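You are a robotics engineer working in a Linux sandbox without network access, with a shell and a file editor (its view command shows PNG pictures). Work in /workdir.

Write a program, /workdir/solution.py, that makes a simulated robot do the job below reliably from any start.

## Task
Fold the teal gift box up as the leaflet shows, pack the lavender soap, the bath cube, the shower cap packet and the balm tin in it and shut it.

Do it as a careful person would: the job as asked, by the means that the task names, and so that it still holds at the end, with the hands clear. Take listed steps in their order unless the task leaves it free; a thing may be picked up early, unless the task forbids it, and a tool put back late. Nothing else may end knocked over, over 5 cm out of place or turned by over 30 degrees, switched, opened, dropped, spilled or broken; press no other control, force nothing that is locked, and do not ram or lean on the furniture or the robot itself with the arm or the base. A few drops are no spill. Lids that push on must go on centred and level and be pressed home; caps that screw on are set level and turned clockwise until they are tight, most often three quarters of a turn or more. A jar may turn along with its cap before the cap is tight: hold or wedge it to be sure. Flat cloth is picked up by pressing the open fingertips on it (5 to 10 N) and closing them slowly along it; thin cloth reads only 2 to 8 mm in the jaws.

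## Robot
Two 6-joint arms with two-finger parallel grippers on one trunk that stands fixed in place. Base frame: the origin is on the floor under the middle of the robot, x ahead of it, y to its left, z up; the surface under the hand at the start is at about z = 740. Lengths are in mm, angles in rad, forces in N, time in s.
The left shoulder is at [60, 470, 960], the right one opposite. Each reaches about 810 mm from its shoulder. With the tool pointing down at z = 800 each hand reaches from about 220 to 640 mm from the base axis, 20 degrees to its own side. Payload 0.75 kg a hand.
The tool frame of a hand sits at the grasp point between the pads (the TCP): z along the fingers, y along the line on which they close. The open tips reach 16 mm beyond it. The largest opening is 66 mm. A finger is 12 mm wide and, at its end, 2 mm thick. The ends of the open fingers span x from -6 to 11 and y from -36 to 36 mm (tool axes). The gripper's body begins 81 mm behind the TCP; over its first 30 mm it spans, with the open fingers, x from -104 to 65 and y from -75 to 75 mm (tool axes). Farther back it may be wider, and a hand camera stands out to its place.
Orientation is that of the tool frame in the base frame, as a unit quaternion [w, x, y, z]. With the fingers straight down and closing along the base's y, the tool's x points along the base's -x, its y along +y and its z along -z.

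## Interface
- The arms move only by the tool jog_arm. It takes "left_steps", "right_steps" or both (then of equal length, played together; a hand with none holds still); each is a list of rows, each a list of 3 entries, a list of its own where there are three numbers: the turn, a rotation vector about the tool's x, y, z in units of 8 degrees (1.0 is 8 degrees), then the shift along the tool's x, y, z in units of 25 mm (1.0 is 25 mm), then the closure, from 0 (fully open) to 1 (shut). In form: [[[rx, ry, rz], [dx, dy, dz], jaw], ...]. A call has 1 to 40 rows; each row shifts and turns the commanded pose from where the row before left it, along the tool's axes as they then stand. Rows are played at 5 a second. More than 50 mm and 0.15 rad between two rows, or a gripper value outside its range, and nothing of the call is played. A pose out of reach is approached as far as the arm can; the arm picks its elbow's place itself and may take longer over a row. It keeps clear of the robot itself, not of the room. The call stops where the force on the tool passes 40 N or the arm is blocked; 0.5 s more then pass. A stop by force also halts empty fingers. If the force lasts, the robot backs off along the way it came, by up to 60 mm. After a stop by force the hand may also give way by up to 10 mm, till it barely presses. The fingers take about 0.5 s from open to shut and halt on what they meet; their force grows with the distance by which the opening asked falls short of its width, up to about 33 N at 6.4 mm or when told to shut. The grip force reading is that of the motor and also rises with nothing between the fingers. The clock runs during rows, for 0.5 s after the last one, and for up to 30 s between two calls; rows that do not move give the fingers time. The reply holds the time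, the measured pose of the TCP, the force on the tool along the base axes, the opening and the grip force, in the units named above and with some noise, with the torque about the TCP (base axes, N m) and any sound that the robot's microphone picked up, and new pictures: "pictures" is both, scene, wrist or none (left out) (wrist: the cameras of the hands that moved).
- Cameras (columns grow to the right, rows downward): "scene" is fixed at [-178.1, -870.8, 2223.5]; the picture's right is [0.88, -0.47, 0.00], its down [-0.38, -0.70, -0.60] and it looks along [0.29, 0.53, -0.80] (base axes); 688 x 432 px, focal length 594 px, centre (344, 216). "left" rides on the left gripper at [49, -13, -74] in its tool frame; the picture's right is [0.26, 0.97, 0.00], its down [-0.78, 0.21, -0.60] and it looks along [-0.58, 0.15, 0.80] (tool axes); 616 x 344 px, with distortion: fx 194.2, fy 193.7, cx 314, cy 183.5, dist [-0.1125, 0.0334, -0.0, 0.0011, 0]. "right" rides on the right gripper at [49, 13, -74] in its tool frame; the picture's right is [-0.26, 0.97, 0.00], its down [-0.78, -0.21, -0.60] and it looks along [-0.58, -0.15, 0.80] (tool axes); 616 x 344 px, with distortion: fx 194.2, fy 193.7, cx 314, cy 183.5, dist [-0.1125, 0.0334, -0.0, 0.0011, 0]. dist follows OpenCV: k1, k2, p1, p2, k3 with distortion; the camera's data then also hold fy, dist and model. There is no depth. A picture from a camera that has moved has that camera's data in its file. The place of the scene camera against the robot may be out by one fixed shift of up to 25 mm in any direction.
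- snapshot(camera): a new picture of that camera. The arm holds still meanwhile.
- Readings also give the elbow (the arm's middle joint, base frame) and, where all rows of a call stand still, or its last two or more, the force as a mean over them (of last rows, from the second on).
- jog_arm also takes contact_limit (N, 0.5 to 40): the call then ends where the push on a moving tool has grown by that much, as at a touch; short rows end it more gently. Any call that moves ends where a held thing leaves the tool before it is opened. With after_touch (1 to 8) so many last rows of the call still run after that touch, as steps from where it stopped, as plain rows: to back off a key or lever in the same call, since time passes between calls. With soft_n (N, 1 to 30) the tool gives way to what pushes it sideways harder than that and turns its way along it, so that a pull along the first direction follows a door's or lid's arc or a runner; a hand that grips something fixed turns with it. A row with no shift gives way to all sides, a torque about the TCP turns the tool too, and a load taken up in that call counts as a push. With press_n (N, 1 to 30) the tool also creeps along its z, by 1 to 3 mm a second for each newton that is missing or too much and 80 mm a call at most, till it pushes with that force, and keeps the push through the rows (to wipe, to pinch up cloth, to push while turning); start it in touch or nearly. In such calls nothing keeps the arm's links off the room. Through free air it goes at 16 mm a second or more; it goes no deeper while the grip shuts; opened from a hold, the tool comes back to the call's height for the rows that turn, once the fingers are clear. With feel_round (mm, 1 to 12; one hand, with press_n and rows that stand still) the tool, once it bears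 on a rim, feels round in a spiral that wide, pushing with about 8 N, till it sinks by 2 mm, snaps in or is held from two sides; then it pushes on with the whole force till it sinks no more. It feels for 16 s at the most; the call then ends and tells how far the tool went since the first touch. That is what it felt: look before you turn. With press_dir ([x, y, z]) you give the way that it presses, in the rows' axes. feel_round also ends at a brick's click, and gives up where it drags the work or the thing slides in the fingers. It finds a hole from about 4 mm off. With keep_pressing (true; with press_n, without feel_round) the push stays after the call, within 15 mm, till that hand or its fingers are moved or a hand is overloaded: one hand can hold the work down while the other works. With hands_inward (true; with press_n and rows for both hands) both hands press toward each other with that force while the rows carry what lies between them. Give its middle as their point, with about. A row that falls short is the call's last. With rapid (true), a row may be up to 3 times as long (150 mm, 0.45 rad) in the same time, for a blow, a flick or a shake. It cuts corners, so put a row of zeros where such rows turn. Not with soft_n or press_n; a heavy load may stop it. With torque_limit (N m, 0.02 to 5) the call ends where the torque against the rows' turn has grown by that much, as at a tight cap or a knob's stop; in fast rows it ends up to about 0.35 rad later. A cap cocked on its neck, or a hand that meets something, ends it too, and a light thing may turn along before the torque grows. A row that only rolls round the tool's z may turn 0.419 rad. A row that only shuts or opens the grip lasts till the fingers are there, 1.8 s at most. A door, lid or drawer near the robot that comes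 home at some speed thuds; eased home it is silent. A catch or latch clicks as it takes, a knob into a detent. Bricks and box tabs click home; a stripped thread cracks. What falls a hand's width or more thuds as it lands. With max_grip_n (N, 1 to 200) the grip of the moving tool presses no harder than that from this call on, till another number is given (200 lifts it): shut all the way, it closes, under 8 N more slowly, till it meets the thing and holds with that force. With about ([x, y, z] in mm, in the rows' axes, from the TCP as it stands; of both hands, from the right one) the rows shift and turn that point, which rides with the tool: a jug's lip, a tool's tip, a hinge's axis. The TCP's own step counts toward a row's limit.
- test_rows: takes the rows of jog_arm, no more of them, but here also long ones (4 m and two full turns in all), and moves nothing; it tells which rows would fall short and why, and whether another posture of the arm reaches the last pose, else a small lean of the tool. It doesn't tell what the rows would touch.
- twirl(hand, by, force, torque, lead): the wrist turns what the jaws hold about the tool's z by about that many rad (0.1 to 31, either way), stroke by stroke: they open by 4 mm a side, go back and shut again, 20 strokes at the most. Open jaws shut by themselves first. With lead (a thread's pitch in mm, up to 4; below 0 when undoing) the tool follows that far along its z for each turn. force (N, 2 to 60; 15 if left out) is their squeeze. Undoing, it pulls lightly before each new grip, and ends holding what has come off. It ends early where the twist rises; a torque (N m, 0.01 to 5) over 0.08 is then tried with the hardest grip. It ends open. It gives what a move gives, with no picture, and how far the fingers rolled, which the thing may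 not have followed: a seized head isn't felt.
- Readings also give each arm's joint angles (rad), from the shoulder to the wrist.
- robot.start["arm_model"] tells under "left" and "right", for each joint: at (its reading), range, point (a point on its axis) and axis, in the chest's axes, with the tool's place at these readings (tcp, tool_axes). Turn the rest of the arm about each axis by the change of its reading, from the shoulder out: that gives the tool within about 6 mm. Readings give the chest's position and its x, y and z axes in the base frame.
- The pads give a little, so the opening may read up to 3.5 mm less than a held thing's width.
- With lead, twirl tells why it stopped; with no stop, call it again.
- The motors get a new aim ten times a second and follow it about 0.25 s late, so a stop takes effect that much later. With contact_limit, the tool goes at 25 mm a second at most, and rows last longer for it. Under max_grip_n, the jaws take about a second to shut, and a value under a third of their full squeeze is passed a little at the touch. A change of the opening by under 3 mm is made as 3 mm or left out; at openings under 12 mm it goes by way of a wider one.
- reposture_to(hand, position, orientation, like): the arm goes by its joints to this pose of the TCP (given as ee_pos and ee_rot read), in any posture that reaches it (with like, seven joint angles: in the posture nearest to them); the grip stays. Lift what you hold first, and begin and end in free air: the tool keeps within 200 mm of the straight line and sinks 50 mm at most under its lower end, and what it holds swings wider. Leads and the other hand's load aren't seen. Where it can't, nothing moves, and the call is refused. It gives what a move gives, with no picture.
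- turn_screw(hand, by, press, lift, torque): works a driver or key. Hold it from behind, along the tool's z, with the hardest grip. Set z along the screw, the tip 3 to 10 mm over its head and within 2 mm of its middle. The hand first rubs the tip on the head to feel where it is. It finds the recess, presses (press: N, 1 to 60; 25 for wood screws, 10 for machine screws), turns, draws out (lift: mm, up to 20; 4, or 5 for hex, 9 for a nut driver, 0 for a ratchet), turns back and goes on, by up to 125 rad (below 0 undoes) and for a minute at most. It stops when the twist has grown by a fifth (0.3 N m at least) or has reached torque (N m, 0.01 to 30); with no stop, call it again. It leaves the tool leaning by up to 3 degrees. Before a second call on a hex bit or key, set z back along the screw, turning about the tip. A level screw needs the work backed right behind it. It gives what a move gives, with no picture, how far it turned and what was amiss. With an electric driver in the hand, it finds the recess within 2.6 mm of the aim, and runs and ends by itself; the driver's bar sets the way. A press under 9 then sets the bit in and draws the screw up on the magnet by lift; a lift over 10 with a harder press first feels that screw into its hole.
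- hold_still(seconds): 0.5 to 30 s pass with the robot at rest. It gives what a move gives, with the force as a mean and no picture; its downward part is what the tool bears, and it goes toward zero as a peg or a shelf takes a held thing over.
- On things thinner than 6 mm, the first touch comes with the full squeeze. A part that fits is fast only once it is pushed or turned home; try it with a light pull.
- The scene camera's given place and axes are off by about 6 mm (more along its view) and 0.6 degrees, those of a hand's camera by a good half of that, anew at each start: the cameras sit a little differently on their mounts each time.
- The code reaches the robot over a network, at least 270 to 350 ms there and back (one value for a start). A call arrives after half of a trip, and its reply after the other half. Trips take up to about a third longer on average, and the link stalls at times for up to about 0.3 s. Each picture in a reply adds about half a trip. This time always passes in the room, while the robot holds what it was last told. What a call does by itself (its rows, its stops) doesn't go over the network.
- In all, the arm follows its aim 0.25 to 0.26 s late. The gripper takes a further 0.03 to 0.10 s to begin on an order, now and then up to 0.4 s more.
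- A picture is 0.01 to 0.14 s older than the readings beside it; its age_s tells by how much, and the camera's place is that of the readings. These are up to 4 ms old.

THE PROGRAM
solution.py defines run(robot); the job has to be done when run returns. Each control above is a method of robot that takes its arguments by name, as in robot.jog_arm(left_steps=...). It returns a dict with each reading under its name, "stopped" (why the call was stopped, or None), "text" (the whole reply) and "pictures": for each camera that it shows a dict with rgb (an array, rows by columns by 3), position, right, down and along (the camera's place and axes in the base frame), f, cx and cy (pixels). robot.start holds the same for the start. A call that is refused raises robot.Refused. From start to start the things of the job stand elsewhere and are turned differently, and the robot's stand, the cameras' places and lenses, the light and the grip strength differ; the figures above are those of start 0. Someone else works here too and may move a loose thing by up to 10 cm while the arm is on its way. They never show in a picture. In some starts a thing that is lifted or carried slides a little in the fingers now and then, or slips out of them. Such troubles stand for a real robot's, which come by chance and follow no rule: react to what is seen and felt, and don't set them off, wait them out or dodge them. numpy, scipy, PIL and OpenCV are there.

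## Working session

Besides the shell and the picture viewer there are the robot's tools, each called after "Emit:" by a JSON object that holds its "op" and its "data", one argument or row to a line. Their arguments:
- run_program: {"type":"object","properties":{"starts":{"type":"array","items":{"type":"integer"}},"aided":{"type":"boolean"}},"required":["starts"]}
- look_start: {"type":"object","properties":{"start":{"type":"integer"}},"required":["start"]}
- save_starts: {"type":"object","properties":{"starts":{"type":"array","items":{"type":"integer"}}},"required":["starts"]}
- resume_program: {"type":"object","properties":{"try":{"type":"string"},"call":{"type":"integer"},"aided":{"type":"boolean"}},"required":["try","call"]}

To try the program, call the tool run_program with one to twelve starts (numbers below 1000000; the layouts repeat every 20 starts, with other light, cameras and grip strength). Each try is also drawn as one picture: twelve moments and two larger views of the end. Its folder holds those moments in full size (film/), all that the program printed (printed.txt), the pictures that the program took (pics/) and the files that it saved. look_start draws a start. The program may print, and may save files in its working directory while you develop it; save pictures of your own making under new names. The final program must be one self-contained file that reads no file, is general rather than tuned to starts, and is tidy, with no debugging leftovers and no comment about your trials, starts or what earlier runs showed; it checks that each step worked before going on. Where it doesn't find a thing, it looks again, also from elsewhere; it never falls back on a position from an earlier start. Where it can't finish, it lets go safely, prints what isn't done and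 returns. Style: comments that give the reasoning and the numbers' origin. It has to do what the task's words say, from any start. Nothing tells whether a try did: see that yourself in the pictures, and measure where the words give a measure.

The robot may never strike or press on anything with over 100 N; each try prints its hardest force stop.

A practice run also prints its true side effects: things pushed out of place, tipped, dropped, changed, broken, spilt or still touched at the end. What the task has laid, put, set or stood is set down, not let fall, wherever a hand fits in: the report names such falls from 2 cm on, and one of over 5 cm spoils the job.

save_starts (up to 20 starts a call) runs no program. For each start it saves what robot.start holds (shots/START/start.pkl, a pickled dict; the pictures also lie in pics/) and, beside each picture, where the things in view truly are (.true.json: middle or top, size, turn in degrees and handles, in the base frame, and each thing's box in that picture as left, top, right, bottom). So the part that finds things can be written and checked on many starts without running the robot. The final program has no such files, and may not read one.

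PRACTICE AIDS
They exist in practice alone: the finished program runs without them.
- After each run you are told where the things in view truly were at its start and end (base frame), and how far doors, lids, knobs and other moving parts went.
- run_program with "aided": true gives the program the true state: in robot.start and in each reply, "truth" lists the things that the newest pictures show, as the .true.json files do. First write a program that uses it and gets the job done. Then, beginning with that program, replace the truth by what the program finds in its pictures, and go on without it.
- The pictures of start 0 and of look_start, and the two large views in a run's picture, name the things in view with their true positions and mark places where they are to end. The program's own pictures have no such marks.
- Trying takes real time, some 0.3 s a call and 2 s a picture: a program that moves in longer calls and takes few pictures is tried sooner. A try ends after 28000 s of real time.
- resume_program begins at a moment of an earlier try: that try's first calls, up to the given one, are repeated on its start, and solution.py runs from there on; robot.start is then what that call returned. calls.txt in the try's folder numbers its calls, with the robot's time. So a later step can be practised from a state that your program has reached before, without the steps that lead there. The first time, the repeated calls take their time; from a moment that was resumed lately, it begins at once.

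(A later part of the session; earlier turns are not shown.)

View /workdir/tmp/m1.png

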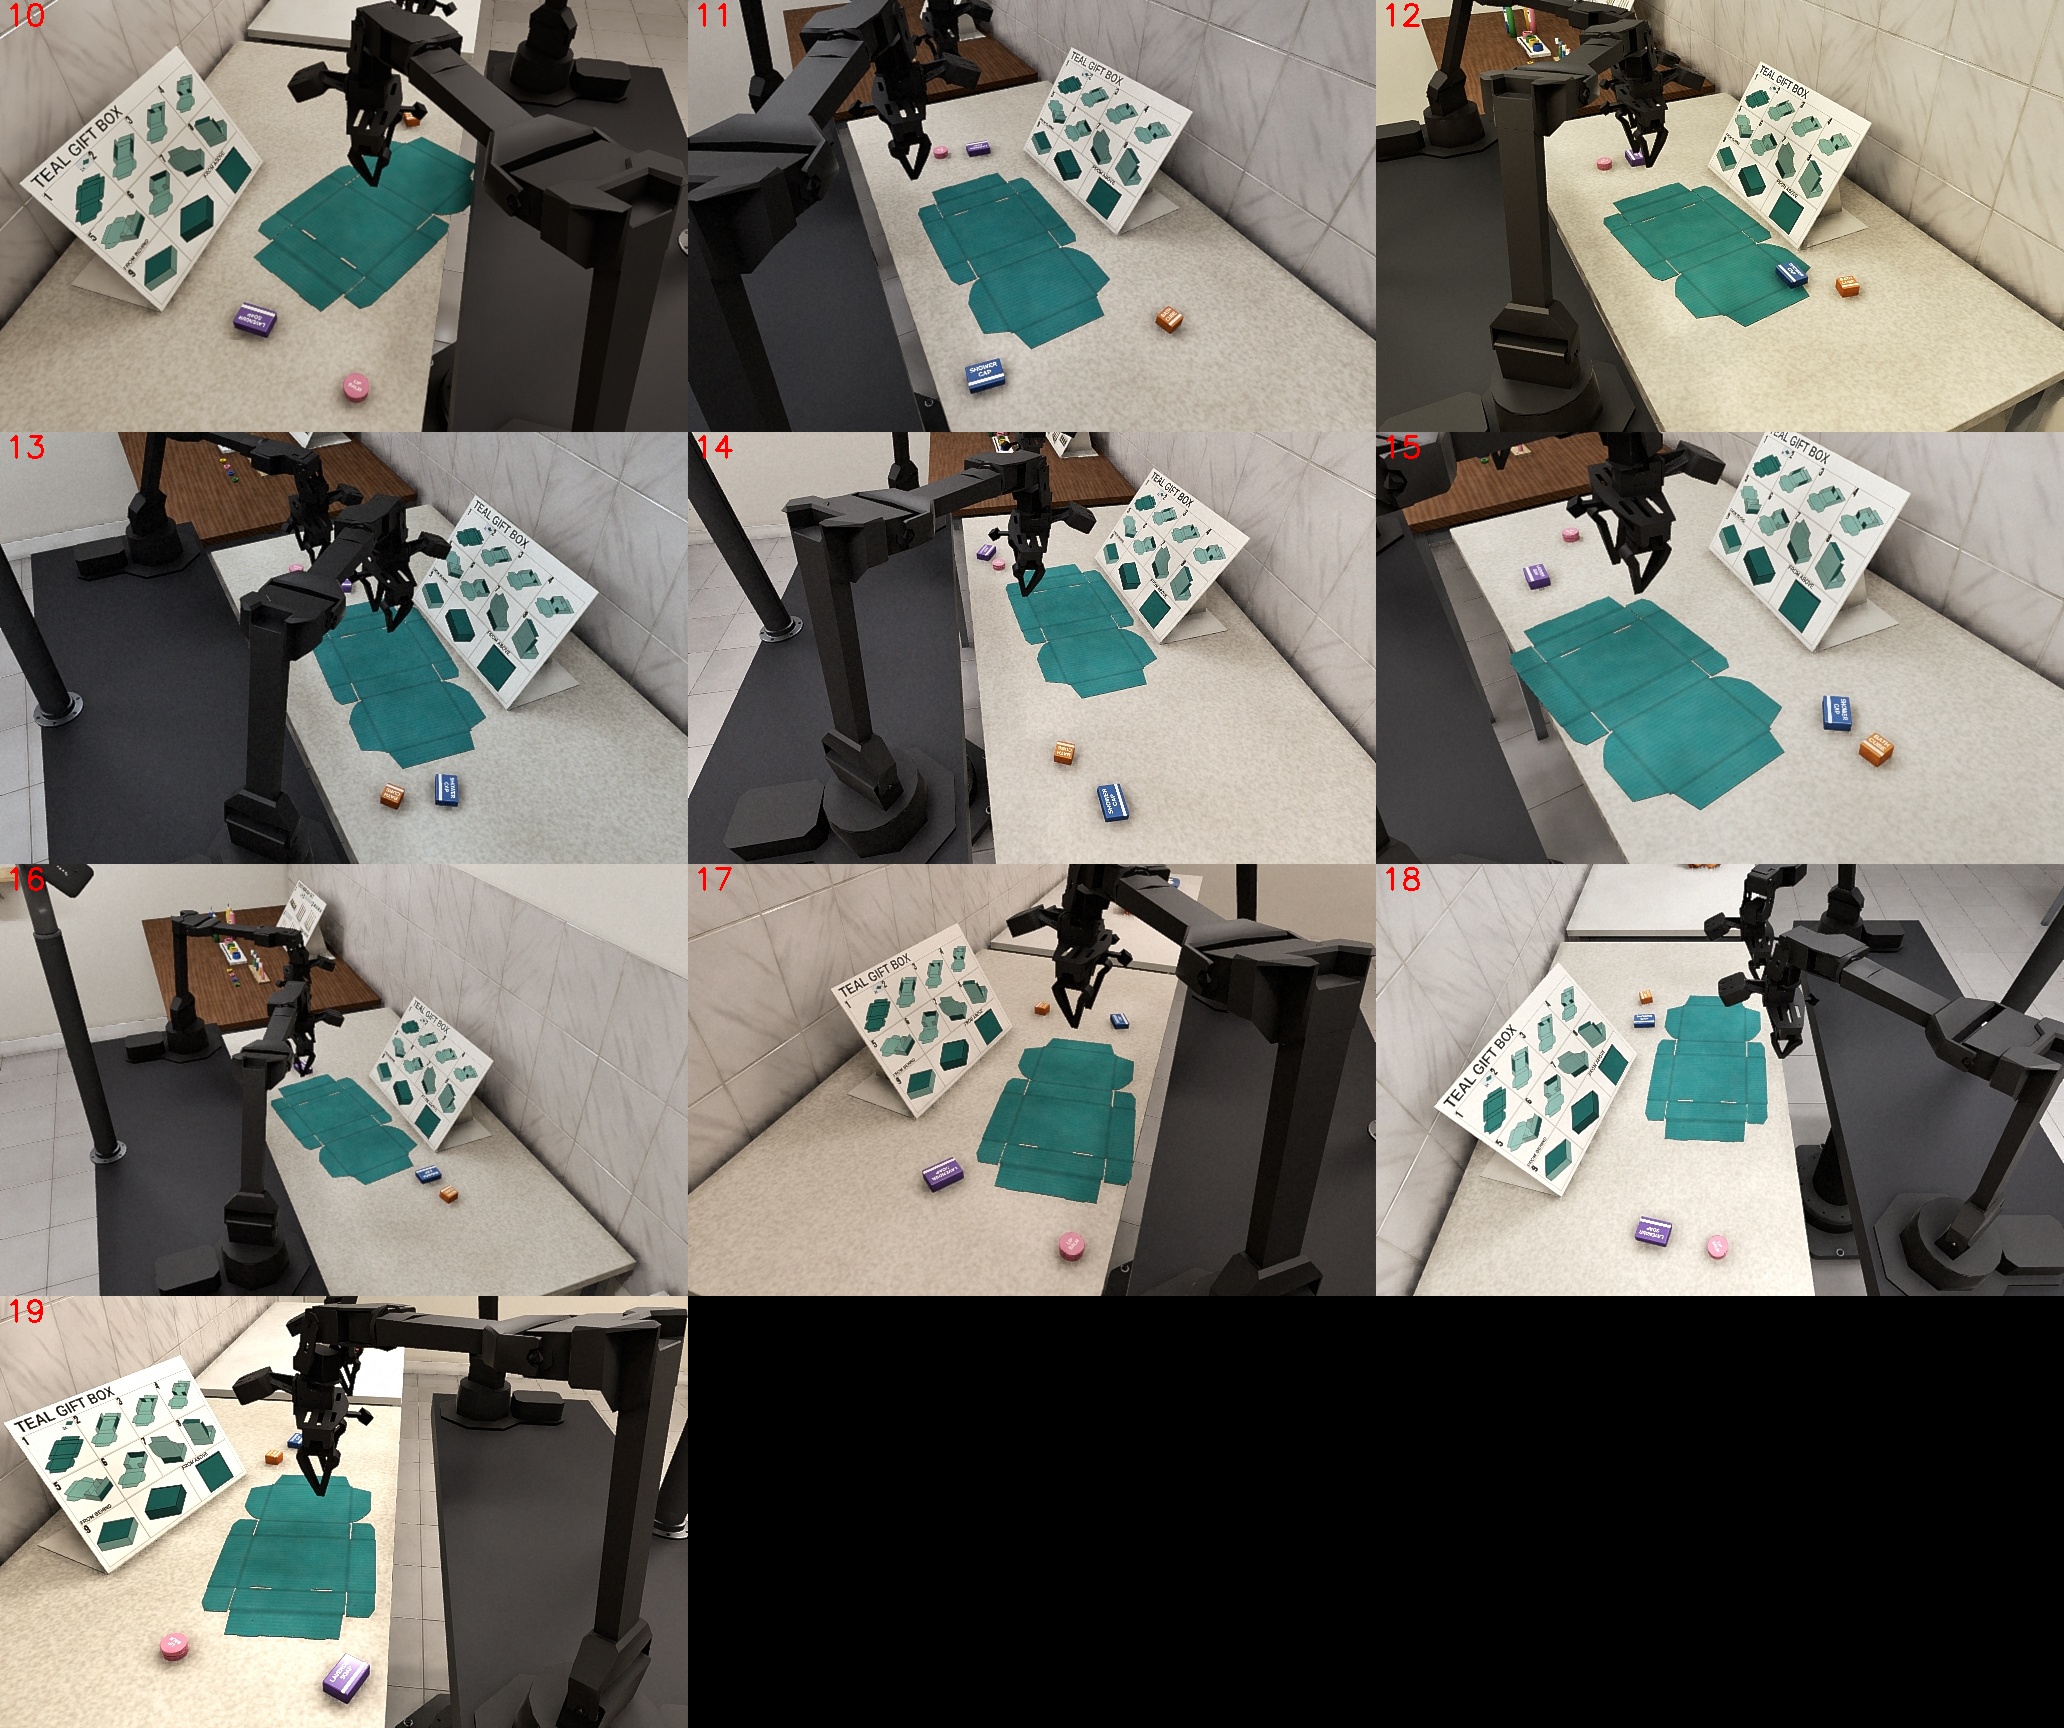

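```bash
cd /workdir; python3 -c "
import cv2, numpy as np
def rect(i,pts,W=1100,H=900):
    im=cv2.imread(f'shots/{i}/pics/000_scene.png')
    M=cv2.getPerspectiveTransform(np.float32(pts),np.float32([[0,0],[W,0],[W,H],[0,H]]))
    return cv2.warpPerspective(im,M,(W,H),flags=cv2.INTER_CUBIC)
a=rect(19,[[4,126],[180,60],[252,178],[108,278]])
b=rect(5,[[478,54],[618,175],[492,294],[403,148]])
cv2.imwrite('tmp/leaf.png',np.hstack([a,b]))
"
python3 - <<'E'
import json,numpy as np
# all hinge info in the box frame
from collections import defaultdict
D=defaultdict(list)
for i in range(20):
    th={}
    for c in ['scene','left','right']:
        for t in json.load(open(f'/workdir/shots/{i}/pics/000_{c}.true.json'))['things']:
            th[t['name']]=t
    b=th['teal gift box']; a=np.radians(b['yaw']); c=np.array(b['centre'])
    R=np.array([[np.cos(a),-np.sin(a),0],[np.sin(a),np.cos(a),0],[0,0,1]])
    for n,t in th.items():
        if 'pivot' in t:
            D[n].append(np.r_[(t['centre']-c)@R,(t['pivot']-c)@R,np.array(t['axis'])@R,((t['handles'][0]-c)@R if 'handles' in t else [np.nan]*3),t['now'],t['shut_open']])
        if 'inside' in n: D[n].append(np.r_[(t['top']-c)@R,t['size']])
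np.set_printoptions(precision=1,suppress=True,linewidth=200)
for n,v in sorted(D.items()): print(n,len(v),'\n   ',np.mean(v,0),'\n   ',np.std(v,0))
E
```

```text
teal gift box back wall 20 
    [ -0.2 105.6   0.   -0.1  79.5   0.    1.    0.    0.    nan   nan   nan   0.   90.    0. ] 
    [0.5 0.5 0.  0.6 0.5 0.  0.  0.  0.  nan nan nan 0.  0.  0. ]
teal gift box front wall 18 
    [  -0.1 -105.9    0.    -0.1  -79.9    0.    -1.    -0.     0.     nan    nan    nan    0.    90.     0. ] 
    [0.6 0.5 0.  0.4 0.5 0.  0.  0.  0.  nan nan nan 0.  0.  0. ]
teal gift box inner wall 18 
    [  -0.  -162.1    0.    -0.  -136.5    0.    -1.    -0.     0.     0.  -179.9    0.     0.    90.     0. ] 
    [0.8 0.5 0.  0.8 0.5 0.  0.  0.  0.  0.9 0.4 0.  0.  0.  0. ]
teal gift box inside 20 
    [ -0.1   1.2   1.  166.  126. ] 
    [0.4 0.5 0.  0.  0. ]
teal gift box left back ear 7 
    [-122.4  104.7    0.  -123.    76.6    0.     1.     0.     0.  -111.8  125.9    0.     0.    90.     0. ] 
    [0.5 0.5 0.  0.5 0.2 0.  0.  0.  0.  0.5 0.3 0.  0.  0.  0. ]
teal gift box left front ear 6 
    [-122.1 -106.6    0.  -122.6  -77.4    0.    -1.     0.     0.  -111.4 -129.5    0.     0.    90.     0. ] 
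    [0.6 0.5 0.  0.5 0.5 0.  0.  0.  0.  0.7 0.5 0.  0.  0.  0. ]
teal gift box left lid wing 7 
    [-113.8  210.9    0.   -93.5  207.8    0.    -0.     1.     0.  -130.6  223.6    0.     0.    90.     0. ] 
    [0.9 0.4 0.  0.6 0.5 0.  0.  0.  0.  0.8 0.3 0.  0.  0.  0. ]
teal gift box left side 4 
    [-122.3   -0.3    0.   -96.3   -0.2    0.     0.     1.     0.     nan    nan    nan    0.    90.     0. ] 
    [0.5 0.3 0.  0.5 0.3 0.  0.  0.  0.  nan nan nan 0.  0.  0. ]
teal gift box lid 19 
    [ -0.1 207.6   0.   -0.1 131.5   0.    1.    0.    0.    nan   nan   nan   0.   90.    0. ] 
    [0.9 0.5 0.  0.6 0.5 0.  0.  0.  0.  nan nan nan 0.  0.  0. ]
teal gift box lid flap 13 
    [ -0.5 305.9   0.   -0.6 283.7   0.    1.    0.    0.   -0.5 320.6   0.    0.   90.    0. ] 
    [1.4 0.5 0.  1.4 0.5 0.  0.  0.  0.  1.7 0.4 0.  0.  0.  0. ]
teal gift box right back ear 18 
    [121.7 104.9   0.  122.4  77.3   0.    1.    0.    0.  117.5 126.2   0.    0.   90.    0. ] 
    [0.5 0.8 0.  0.5 0.9 0.  0.  0.  0.  0.7 0.9 0.  0.  0.  0. ]
teal gift box right front ear 15 
    [ 121.7 -106.6    0.   122.6  -77.3    0.    -1.    -0.     0.   117.5 -129.4    0.     0.    90.     0. ] 
    [0.7 0.7 0.  0.6 0.8 0.  0.  0.  0.  0.6 0.7 0.  0.  0.  0. ]
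teal gift box right lid wing 19 
    [112.7 211.3   0.   92.5 208.1   0.    0.   -1.    0.  129.3 223.7   0.    0.   90.    0. ] 
    [1.1 0.9 0.  0.9 0.8 0.  0.  0.  0.  1.  0.8 0.  0.  0.  0. ]
teal gift box right side 16 
    [122.1  -0.1   0.   95.9  -0.    0.    0.   -1.    0.    nan   nan   nan   0.   90.    0. ] 
    [0.3 0.8 0.  0.4 0.8 0.  0.  0.  0.  nan nan nan 0.  0.  0. ]
teal gift box wall top 20 
    [  -0.  -134.3    0.     0.  -131.7    0.    -1.    -0.     0.     nan    nan    nan    0.    90.     0. ] 
    [0.7 0.5 0.  0.8 0.6 0.  0.  0.  0.  nan nan nan 0.  0.  0. ]
```

View /workdir/tmp/leaf.png

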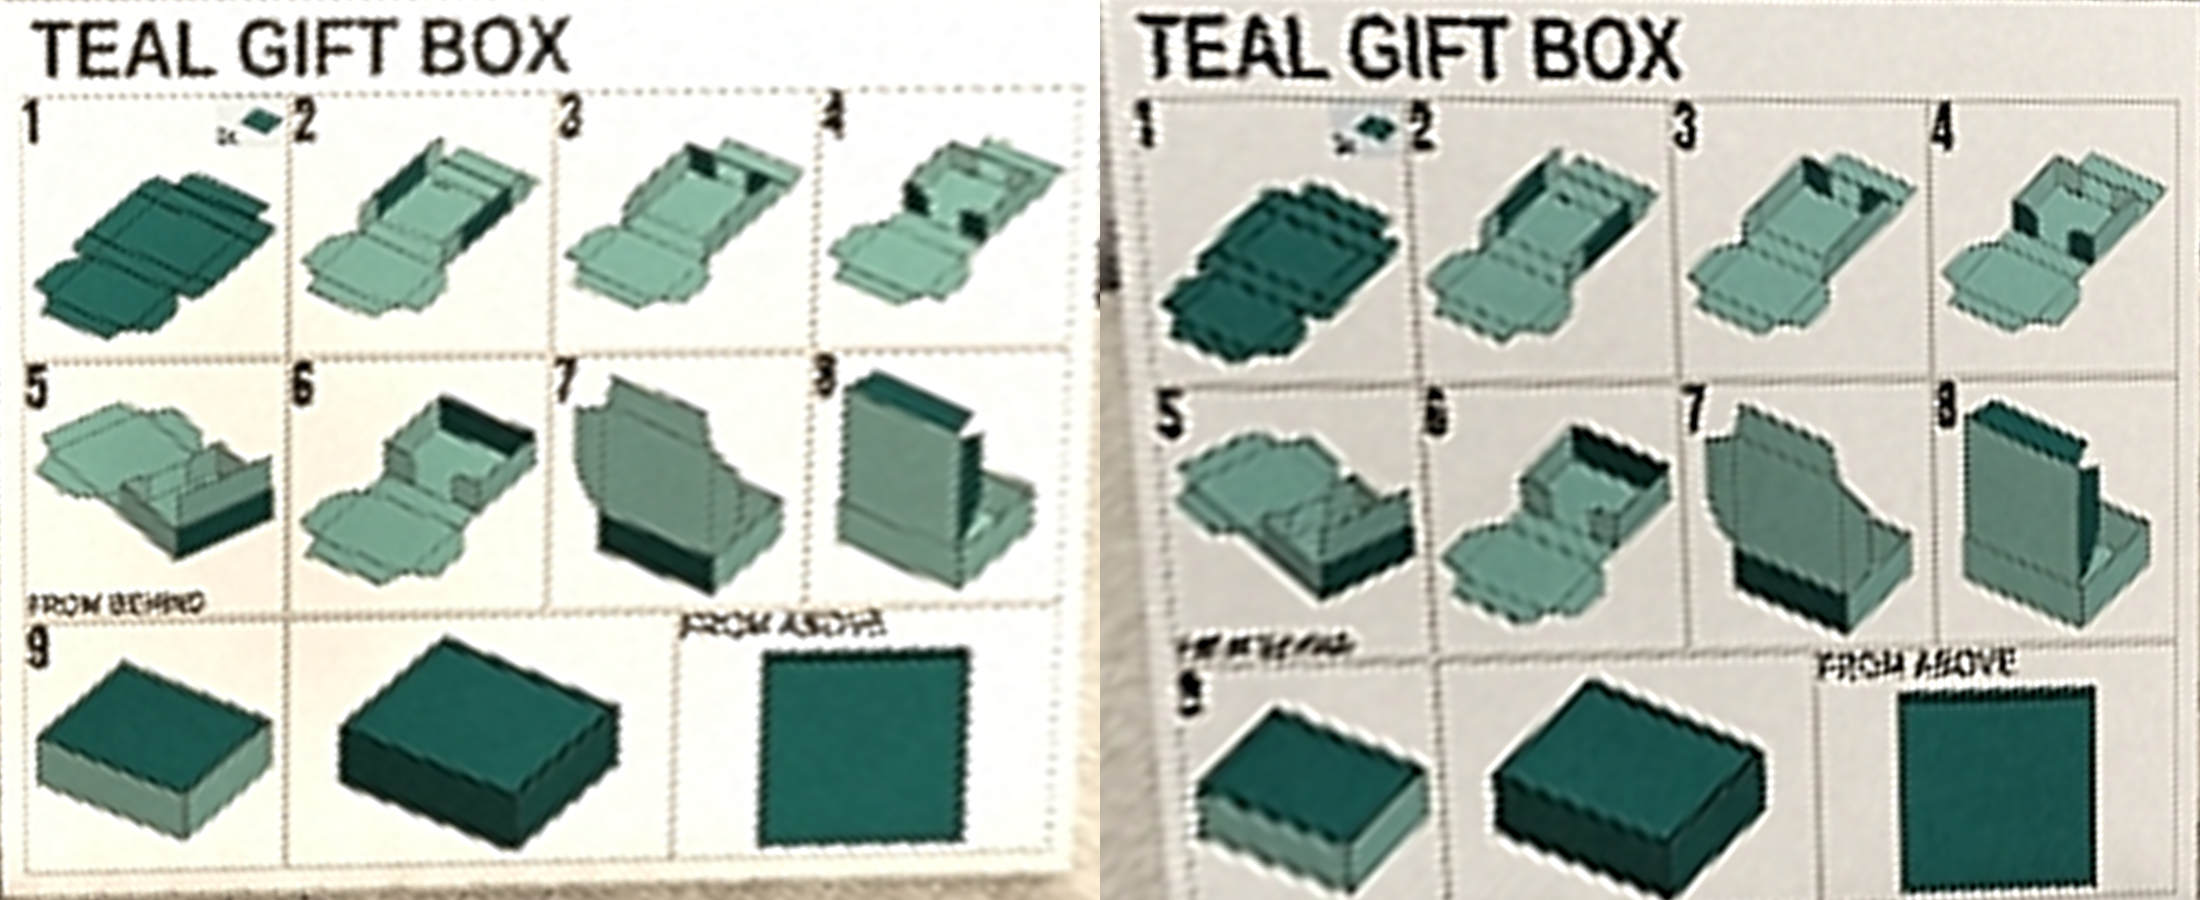

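```bash
mkdir -p /workdir/dev; cd /workdir
cat > solution.py <<'E'
import numpy as np, pickle, time
from scipy.spatial.transform import Rotation as Rot
np.set_printoptions(precision=1,suppress=True,linewidth=200)
def pose(r,h):
    q=r[h+'_ee_rot']; return np.array(r[h+'_ee_pos'],float), Rot.from_quat([q[1],q[2],q[3],q[0]]).as_matrix()
def rows(p0,R0,p1,R1,jaw,step=30,astep=0.12,n=None):
    rv=Rot.from_matrix(R0.T@R1).as_rotvec()
    n=n or max(1,int(np.ceil(max(np.linalg.norm(p1-p0)/step,np.linalg.norm(rv)/astep))))
    out=[];R=R0
    for i in range(n):
        out.append([list(np.degrees(rv/n)/8),list(R.T@(p1-p0)/n/25),jaw]); R=R@Rot.from_rotvec(rv/n).as_matrix()
    return out
DOWN=np.diag([-1.,1,-1])
def run(robot):
    r=robot.start
    cmd={h:pose(r,h) for h in('left','right')}
    log=[]
    def go(h,p,R,jaw=0,pic='none',**k):
        nonlocal r
        p=np.array(p,float)
        r=robot.jog_arm(**{h+'_steps':rows(*cmd[h],p,R,jaw,**k)},pictures=pic)
        cmd[h]=(p,R)
        pm,Rm=pose(r,h)
        print(h,'t',r['t'],'cmd',p,'err',pm-p,np.degrees(Rot.from_matrix(Rm@R.T).as_rotvec()),'F',r[h+'_ft_force'],r['stopped'])
        log.append(r)
    print(r.get('truth'))
    Ry=lambda a:Rot.from_euler('y',a,degrees=True).as_matrix()
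    Rz=lambda a:Rot.from_euler('z',a,degrees=True).as_matrix()
    Rx=lambda a:Rot.from_euler('x',a,degrees=True).as_matrix()
    go('right',[330,-330,1000],DOWN)
    print(r['text'])
    go('left',[480,60,900],Ry(-20)@DOWN,pic='both')
    print(r['text'])
    go('left',[540,60,860],Ry(-20)@DOWN,pic='wrist')
    go('left',[440,60,860],Ry(30)@DOWN,pic='wrist')
    go('left',[440,160,800],Ry(30)@DOWN,pic='wrist')
    go('left',[440,160,800],Ry(0)@DOWN,jaw=1,pic='both')
    for i in range(3):
        go('left',[440,160,800],Ry(0)@DOWN,jaw=1)
    for i in range(4):
        go('left',[440,160,802+2*i],Ry(0)@DOWN,jaw=1)
    for i in range(6):
        go('left',[440+2*i,160,808],Ry(0)@DOWN,jaw=1)
    go('left',[400,300,1000],Ry(0)@DOWN,jaw=1)
    go('right',[420,-100,900],Ry(30)@DOWN,pic='wrist')
    go('right',[420,-100,900],Rz(90)@Ry(0)@DOWN,pic='both')
    go('right',[400,-300,850],Rz(90)@Ry(-60)@DOWN,jaw=.5,pic='both')
    pickle.dump(log,open('log.pkl','wb'))
E
```

```text
(no output)
```

Emit:
{"op": "run_program", "data": {
  "starts": [19],
  "aided": true
}}

```text
start 19: the program ran to its end; ended at 38 s after 23 calls; force stops 0; side effects: none; picture: runs/002_start19/film.png
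truly, at the start (base frame, mm): teal gift box middle [440.0, 63.0, 741.0], turned -177.0 degrees; lavender soap middle [318.0, 325.0, 751.0], turned -116.0 degrees; teal gift box inside top [440.0, 62.0, 742.0], turned -177.0 degrees; bath cube middle [569.0, -326.0, 752.0], turned -103.0 degrees; shower cap packet middle [528.0, -432.0, 749.0], turned -101.0 degrees; balm tin middle [582.0, 297.0, 750.0], turned -24.0 degrees; teal gift box right lid wing middle [340.0, -155.0, 741.0], turned to 0.0 degrees (shut 90.0, open 0.0); teal gift box wall top middle [432.0, 197.0, 741.0], turned to -0.0 degrees (shut 90.0, open 0.0); teal gift box right front ear middle [312.0, 162.0, 741.0], turned to -0.0 degrees (shut 90.0, open 0.0); teal gift box front wall middle [434.0, 168.0, 741.0], turned to -0.0 degrees (shut 90.0, open 0.0); teal gift box inner wall middle [430.0, 224.0, 741.0], turned to -0.0 degrees (shut 90.0, open 0.0); teal gift box lid middle [452.0, -145.0, 741.0], turned to 0.0 degrees (shut 90.0, open 0.0); teal gift box lid flap middle [458.0, -242.0, 741.0], turned to 0.0 degrees (shut 90.0, open 0.0); teal gift box right back ear middle [325.0, -49.0, 741.0], turned to 0.0 degrees (shut 90.0, open 0.0); teal gift box right side middle [318.0, 56.0, 741.0], turned to 0.0 degrees (shut 90.0, open 0.0); teal gift box back wall middle [446.0, -43.0, 741.0], turned to -0.0 degrees (shut 90.0, open 0.0)
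truly, at the end (base frame, mm): teal gift box middle [440.0, 63.0, 741.0], turned -177.0 degrees; lavender soap middle [318.0, 325.0, 751.0], turned -116.0 degrees; teal gift box inside top [440.0, 62.0, 742.0], turned -177.0 degrees; bath cube middle [569.0, -326.0, 752.0], turned -103.0 degrees; balm tin middle [582.0, 297.0, 750.0], turned -24.0 degrees; teal gift box lid flap middle [458.0, -242.0, 741.0], turned to 0.0 degrees (shut 90.0, open 0.0); teal gift box lid middle [452.0, -145.0, 741.0], turned to 0.0 degrees (shut 90.0, open 0.0); teal gift box right lid wing middle [340.0, -155.0, 741.0], turned to 0.0 degrees (shut 90.0, open 0.0); teal gift box inner wall middle [430.0, 224.0, 741.0], turned to -0.0 degrees (shut 90.0, open 0.0); teal gift box wall top middle [432.0, 197.0, 741.0], turned to -0.0 degrees (shut 90.0, open 0.0); teal gift box front wall middle [434.0, 168.0, 741.0], turned to -0.0 degrees (shut 90.0, open 0.0); teal gift box left lid wing middle [565.0, -142.0, 741.0], turned to 0.0 degrees (shut 90.0, open 0.0); teal gift box right front ear middle [312.0, 162.0, 741.0], turned to -0.0 degrees (shut 90.0, open 0.0); teal gift box back wall middle [446.0, -43.0, 741.0], turned to -0.0 degrees (shut 90.0, open 0.0); teal gift box right back ear middle [325.0, -49.0, 741.0], turned to 0.0 degrees (shut 90.0, open 0.0); teal gift box left front ear middle [555.0, 176.0, 741.0], turned to -0.0 degrees (shut 90.0, open 0.0)
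truly, parts that move: teal gift box right lid wing turns from 90 (shut) to 0 (open) degrees: 0 at the start, 0 to 0 on the way, 0 at the end; teal gift box wall top turns from 90 (shut) to 0 (open) degrees: -0 at the start, -0 to -0 on the way, -0 at the end; teal gift box right front ear turns from 90 (shut) to 0 (open) degrees: -0 at the start, -0 to -0 on the way, -0 at the end; teal gift box front wall turns from 90 (shut) to 0 (open) degrees: -0 at the start, -0 to -0 on the way, -0 at the end; teal gift box inner wall turns from 90 (shut) to 0 (open) degrees: -0 at the start, -0 to -0 on the way, -0 at the end; teal gift box lid turns from 90 (shut) to 0 (open) degrees: 0 at the start, 0 to 0 on the way, 0 at the end; teal gift box lid flap turns from 90 (shut) to 0 (open) degrees: 0 at the start, 0 to 0 on the way, 0 at the end; teal gift box right back ear turns from 90 (shut) to 0 (open) degrees: 0 at the start, 0 to 0 on the way, 0 at the end
07, 0.001, 1.0, -0.002]
right_ft_force: [7.5, 5.4, 3.4]
right_moment: [-0.11, 0.13, -0.01]
right_width: 66.0
right_gripper_force: 0.1
right_joint angles: [0.475, -0.145, 0.0, 1.941, 0.003, 1.36, 0.475]
right_elbow: [74.2, -463.0, 1264.9]
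left joints allow a turn about the tool's z of: [4.014, -2.094]
chest position: [-0.0, -0.0, 960.2]
chest axes: [[1.0, 0.0, 0.0], [0.0, 1.0, 0.0], [0.0, 0.0, 1.0]]
left t 5.7 cmd [540.  60. 860.] err [-0.8  0.3  1.7] [ 0.   0.1 -0.1] F [-15.1, 13.0, -0.8] None
left t 7.3 cmd [440.  60. 860.] err [70.5 -2.8  5.7] [ -0.4 -35.2   0.1] F [-3.6, 2.6, 2.5] None
left t 9.2 cmd [440. 160. 800.] err [ 96.2   2.4 -11.2] [  1.4 -32.3  -0.2] F [13.0, -7.6, -3.8] None
left t 11.2 cmd [440. 160. 800.] err [99.7  4.2 -5.9] [  1.  -32.6   0.3] F [9.7, -7.2, -5.2] None
left t 12.6 cmd [440. 160. 800.] err [100.5   4.4  -5. ] [  1.2 -33.   -0.2] F [8.8, -7.3, -5.2] None
left t 13.7 cmd [440. 160. 800.] err [100.3   4.4  -4.9] [  1.2 -33.   -0.2] F [8.6, -6.9, -5.0] None
left t 14.7 cmd [440. 160. 800.] err [100.3   4.3  -4.7] [  1.2 -33.   -0.2] F [7.9, -6.3, -5.8] None
left t 15.7 cmd [440. 160. 802.] err [99.9  3.7 -4.9] [  1.  -33.1  -0.3] F [9.7, -7.5, -5.1] None
left t 16.7 cmd [440. 160. 804.] err [98.7  2.7 -4.8] [  0.9 -33.2  -0.5] F [8.6, -7.0, -5.1] None
left t 17.8 cmd [440. 160. 806.] err [97.9  2.  -5.7] [  0.8 -33.2  -0.5] F [8.4, -7.0, -5.9] None
left t 18.8 cmd [440. 160. 808.] err [96.7  2.1 -5.8] [  0.8 -33.4  -0.5] F [8.1, -7.4, -5.6] None
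left t 19.8 cmd [440. 160. 808.] err [96.5  2.1 -5.7] [  0.8 -33.2  -0.5] F [9.1, -6.3, -5.3] None
left t 20.9 cmd [442. 160. 808.] err [93.9  2.6 -6. ] [  0.9 -33.   -0.5] F [1.8, -0.6, -4.7] None
left t 21.9 cmd [444. 160. 808.] err [91.6  2.5 -5.9] [  0.9 -32.9  -0.6] F [-1.4, 1.2, -5.4] None
left t 22.9 cmd [446. 160. 808.] err [90.2  2.5 -4.8] [  0.9 -32.9  -0.7] F [-1.6, 1.9, -5.6] None
left t 24.0 cmd [448. 160. 808.] err [91.3  1.4 -1.2] [  0.7 -33.1  -0.7] F [-2.3, 1.1, -4.5] None
left t 25.0 cmd [450. 160. 808.] err [91.5  0.1  1.7] [  0.7 -33.2  -0.6] F [-3.7, 2.6, -3.2] None
left t 27.6 cmd [ 400.  300. 1000.] err [ -2.5  -1.6 -51. ] [  0.  -34.1  -0.2] F [5.9, -4.7, -1.0] None
right t 30.5 cmd [ 420. -100.  900.] err [ 0.9 -0.9  1.8] [-0.  -0.5 -0.1] F [-15.7, -12.3, -1.9] None
right t 34.3 cmd [ 420. -100.  900.] err [  0.5  -1.4 -13.9] [-1.2  1.2 -0.8] F [12.5, 13.4, -0.4] None
right t 37.3 cmd [ 400. -300.  850.] err [2.3 4.2 4.3] [-0.1 -0.9  0.3] F [2.4, 0.7, 2.5] None
```

```bash
cd /workdir; ls -R runs/002_start19; cat runs/002_start19/calls.txt | cut -c1-250; sed -n 2,60p runs/002_start19/printed.txt | cut -c1-400; python3 -c "
import pickle
L=pickle.load(open('runs/002_start19/log.pkl','rb'))
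print(L[3]['text']); print(L[3].keys()); print(L[4]['text']);print(L[17]['text'])
"
```

```text
runs/002_start19:
calls.txt
film
film.png
log.pkl
pics
printed.txt
solution.py

runs/002_start19/film:
00_0s.png
01_4s.png
02_9s.png
03_9s.png
04_11s.png
05_17s.png
06_22s.png
07_28s.png
08_34s.png
09_34s.png
10_37s.png
11_38s.png

runs/002_start19/pics:
000_left.json
000_left.png
000_right.json
000_right.png
000_scene.json
000_scene.png
002_left.json
002_left.png
002_scene.json
002_scene.png
003_left.json
003_left.png
004_left.json
004_left.png
005_left.json
005_left.png
007_left.json
007_left.png
007_scene.json
007_scene.png
025_right.json
025_right.png
026_right.json
026_right.png
026_scene.json
026_scene.png
027_right.json
027_right.png
027_scene.json
027_scene.png
1 1.7 s jog_arm
2 3.9 s jog_arm
3 5.7 s jog_arm
4 7.3 s jog_arm
5 9.2 s jog_arm
6 11.2 s jog_arm
7 12.6 s jog_arm
8 13.7 s jog_arm
9 14.7 s jog_arm
10 15.7 s jog_arm
11 16.7 s jog_arm
12 17.8 s jog_arm
13 18.8 s jog_arm
14 19.8 s jog_arm
15 20.9 s jog_arm
16 21.9 s jog_arm
17 22.9 s jog_arm
18 24.0 s jog_arm
19 25.0 s jog_arm
20 27.6 s jog_arm
21 30.5 s jog_arm
22 34.3 s jog_arm
23 37.3 s jog_arm
right t 1.7 cmd [ 330. -330. 1000.] err [ 2.   0.8 -1.2] [-0.3  0.8  0. ] F [7.8, 4.8, 2.4] None
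t: 1.7
left_ee_pos: [368.8, 197.2, 1006.1]
left_ee_rot: [-0.004, 0.0, 1.0, 0.004]
left_ft_force: [0.5, -1.3, 0.1]
left_moment: [0.1, 0.19, -0.01]
left_width: 66.0
left_gripper_force: 0.1
left_joint angles: [0.724, 0.195, 0.0, 1.497, 0.0, 1.459, 0.723]
left_elbow: [148.0, 393.0, 1243.0]
right_ee_pos: [332.0, -329.2, 998.8]
right_ee_rot: [-0.007, 0.0, 1.0, -0.003]
right_ft_force: [7.8, 4.8, 2.4]
right_moment: [-0.18, 0.19, 0.04]
right_width: 66.0
right_gripper_force: 0.1
right_joint angles: [0.476, -0.141, 0.0, 1.936, 0.002, 1.361, 0.476]
right_elbow: [74.9, -462.2, 1264.9]
right joints allow a turn about the tool's z of: [2.443, -3.491]
chest position: [-0.0, -0.0, 960.2]
chest axes: [[1.0, 0.0, 0.0], [0.0, 1.0, 0.0], [0.0, 0.0, 1.0]]
left t 3.9 cmd [480.  60. 900.] err [-1.8  3.5  0.4] [0.3 0.3 0.2] F [-8.5, 10.1, -0.4] None
t: 3.9
left_ee_pos: [478.2, 63.5, 900.4]
left_ee_rot: [0.171, -0.001, 0.985, 0.003]
left_ft_force: [-8.5, 10.1, -0.4]
left_moment: [0.12, 0.1, 0.05]
left_width: 66.0
left_gripper_force: 0.0
left_joint angles: [0.86, 0.724, 0.0, 1.037, -0.284, 1.171, 0.944]
left_elbow: [219.1, 286.1, 1145.0]
right_ee_pos: [331.1, -330.0, 998.6]
right_ee_rot: [-0.007, 0.001, 1.0, -0.002]
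right_ft_force: [7.5, 5.4, 3.4]
right_moment: [-0.11, 0.13, -0.01]
right_width: 66.0
right_gripper_force: 0.1
right_joint angles: [0.475, -0.145, 0.0, 1.941, 0.003, 1.36, 0.475]
right_elbow: [74.2, -463.0, 1264.9]
left joints allow a turn about the tool's z of: [4.014, -2.094]
chest position: [-0.0, -0.0, 960.2]
chest axes: [[1.0, 0.0, 0.0], [0.0, 1.0, 0.0], [0.0, 0.0, 1.0]]
left t 5.7 cmd [540.  60. 860.] err [-0.8  0.3  1.7] [ 0.   0.1 -0.1] F [-15.1, 13.0, -0.8] None
left t 7.3 cmd [440.  60. 860.] err [70.5 -2.8  5.7] [ -0.4 -35.2   0.1] F [-3.6, 2.6, 2.5] None
left t 9.2 cmd [440. 160. 800.] err [ 96.2   2.4 -11.2] [  1.4 -32.3  -0.2] F [13.0, -7.6, -3.8] None
left t 11.2 cmd [440. 160. 800.] err [99.7  4.2 -5.9] [  1.  -32.6   0.3] F [9.7, -7.2, -5.2] None
left t 12.6 cmd [440. 160. 800.] err [100.5   4.4  -5. ] [  1.2 -33.   -0.2] F [8.8, -7.3, -5.2] None
left t 13.7 cmd [440. 160. 800.] err [100.3   4.4  -4.9] [  1.2 -33.   -0.2] F [8.6, -6.9, -5.0] None
left t 14.7 cmd [440. 160. 800.] err [100.3   4.3  -4.7] [  1.2 -33.   -0.2] F [7.9, -6.3, -5.8] None
left t 15.7 cmd [440. 160. 802.] err [99.9  3.7 -4.9] [  1.  -33.1  -0.3] F [9.7, -7.5, -5.1] None
left t 16.7 cmd [440. 160. 804.] err [98.7  2.7 -4.8] [  0.9 -33.2  -0.5] F [8.6, -7.0, -5.1] None
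left t 17.8 cmd [440. 160. 806.] err [97.9  2.  -5.7] [  0.8 -33.2  -0.5] F [8.4, -7.0, -5.9] None
left t 18.8 cmd [440. 160. 808.] err [96.7  2.1 -5.8] [  0.8 -33.4  -0.5] F [8.1, -7.4, -5.6] None
left t 19.8 cmd [440. 160. 808.] err [96.5  2.1 -5.7] [  0.8 -33.2  -0.5] F [9.1, -6.3, -5.3] None
left t 20.9 cmd [442. 160. 808.] err [93.9  2.6 -6. ] [  0.9 -33.   -0.5] F [1.8, -0.6, -4.7] None
left t 21.9 cmd [444. 160. 808.] err [91.6  2.5 -5.9] [  0.9 -32.9  -0.6] F [-1.4, 1.2, -5.4] None
left t 22.9 cmd [446. 160. 808.] err [90.2  2.5 -4.8] [  0.9 -32.9  -0.7] F [-1.6, 1.9, -5.6] None
left t 24.0 cmd [448. 160. 808.] err [91.3  1.4 -1.2] [  0.7 -33.1  -0.7] F [-2.3, 1.1, -4.5] None
left t 25.0 cmd [450. 160. 808.] err [91.5  0.1  1.7] [  0.7 -33.2  -0.6] F [-3.7, 2.6, -3.2] None
t: 7.3
left_ee_pos: [510.5, 57.2, 865.7]
left_ee_rot: [0.045, 0.0, 0.999, -0.004]
left_ft_force: [-3.6, 2.6, 2.5]
left_moment: [-0.15, -0.2, 0.02]
left_width: 66.0
left_gripper_force: 0.0
left_joint angles: [0.759, 1.176, 0.0, 0.248, -0.056, 1.646, 0.754]
left_elbow: [276.9, 262.9, 1020.2]
left hand out of reach, approached as far as the arm can: row 3 (row 3: joint 2 at its end (1 is at the shoulder); short by 6.0 mm and 0.052 rad)
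right_ee_pos: [330.7, -330.4, 998.4]
right_ee_rot: [-0.007, 0.002, 1.0, -0.002]
right_ft_force: [6.4, 3.7, 1.8]
right_moment: [-0.15, 0.1, 0.0]
right_width: 66.0
right_gripper_force: 0.1
right_joint angles: [0.473, -0.147, 0.0, 1.944, 0.003, 1.36, 0.475]
right_elbow: [74.2, -463.0, 1264.9]
left joints allow a turn about the tool's z of: [3.665, -2.269]
chest position: [-0.0, -0.0, 960.2]
chest axes: [[1.0, 0.0, 0.0], [0.0, 1.0, 0.0], [0.0, 0.0, 1.0]]
dict_keys(['stopped', 'text', 't', 'left_ee_pos', 'left_ee_rot', 'left_ft_force', 'left_moment', 'left_width', 'left_gripper_force', 'left_joint angles', 'left_elbow', 'left hand out of reach, approached as far as the arm can', 'right_ee_pos', 'right_ee_rot', 'right_ft_force', 'right_moment', 'right_width', 'right_gripper_force', 'right_joint angles', 'right_elbow', "left joints allow a turn about the tool's z of", 'chest position', 'chest axes', 'truth', 'pictures'])
t: 9.2
left_ee_pos: [536.2, 162.4, 788.8]
left_ee_rot: [0.02, -0.001, 1.0, 0.012]
left_ft_force: [13.0, -7.6, -3.8]
left_moment: [0.16, 0.21, 0.0]
left_width: 66.0
left_gripper_force: 0.0
left_joint angles: [0.588, 0.953, 0.0, 0.946, -0.044, 1.223, 0.604]
left_elbow: [292.0, 315.1, 1085.1]
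right_ee_pos: [330.6, -330.5, 998.3]
right_ee_rot: [-0.007, 0.002, 1.0, -0.002]
right_ft_force: [6.6, 3.1, 0.1]
right_moment: [-0.1, 0.08, 0.0]
right_width: 66.0
right_gripper_force: 0.1
right_joint angles: [0.473, -0.147, 0.0, 1.944, 0.003, 1.36, 0.475]
right_elbow: [73.0, -462.9, 1265.0]
left joints allow a turn about the tool's z of: [3.665, -2.443]
chest position: [-0.0, -0.0, 960.2]
chest axes: [[1.0, 0.0, 0.0], [0.0, 1.0, 0.0], [0.0, 0.0, 1.0]]
t: 24.0
left_ee_pos: [539.3, 161.4, 806.8]
left_ee_rot: [0.285, 0.006, 0.959, 0.006]
left_ft_force: [-2.3, 1.1, -4.5]
left_moment: [-0.15, -0.14, -0.19]
left_width: 0.0
left_gripper_force: 18.3
left_joint angles: [0.698, 0.707, 0.0, 1.489, -0.684, 0.602, 1.192]
left_elbow: [243.9, 315.9, 1150.0]
right_ee_pos: [330.2, -331.2, 998.9]
right_ee_rot: [-0.006, 0.002, 1.0, -0.001]
right_ft_force: [3.7, 1.1, -0.4]
right_moment: [-0.1, 0.06, -0.01]
right_width: 66.0
right_gripper_force: 0.1
right_joint angles: [0.471, -0.152, 0.0, 1.948, 0.003, 1.358, 0.475]
right_elbow: [72.0, -464.0, 1266.2]
left joints allow a turn about the tool's z of: [4.189, -1.745]
chest position: [-0.0, -0.0, 960.2]
chest axes: [[1.0, 0.0, 0.0], [0.0, 1.0, 0.0], [0.0, 0.0, 1.0]]
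```

View /workdir/runs/002_start19/film.png

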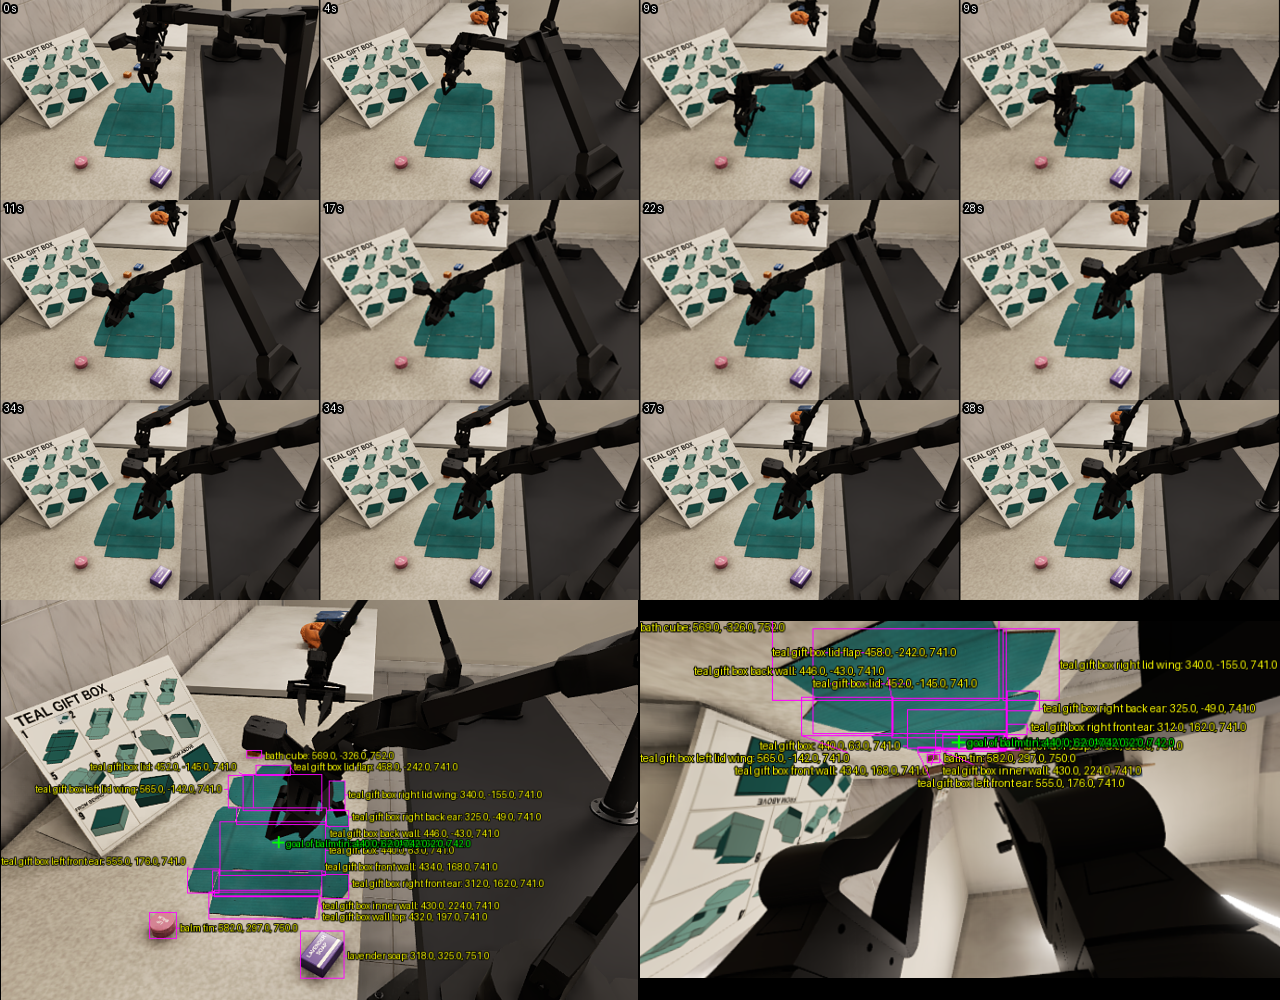

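```bash
cd /workdir; cat > dev/mont.py <<'E'
import sys,cv2,numpy as np
def mont(files,out,cols=3,scale=1.0):
    ims=[]
    for f in files:
        im=cv2.imread(f); im=cv2.resize(im,None,fx=scale,fy=scale,interpolation=cv2.INTER_CUBIC if scale>1 else cv2.INTER_AREA)
        cv2.putText(im,f.split('/')[-1][:-4],(3,14),0,.5,(0,0,255),1); ims.append(im)
    H=max(i.shape[0] for i in ims);W=max(i.shape[1] for i in ims)
    ims=[cv2.copyMakeBorder(i,0,H-i.shape[0],0,W-i.shape[1],0) for i in ims]
    while len(ims)%cols: ims.append(ims[0]*0)
    cv2.imwrite(out,np.vstack([np.hstack(ims[r:r+cols]) for r in range(0,len(ims),cols)]))
if __name__=='__main__':
    mont(sys.argv[3:],'/workdir/tmp/v.png',int(sys.argv[1]),float(sys.argv[2]))
E
cd runs/002_start19/pics; python3 /workdir/dev/mont.py 3 1 002_left.png 003_left.png 005_left.png 007_left.png 025_right.png 026_right.png 007_scene.png 027_scene.png 027_right.png
```

```text
(no output)
```

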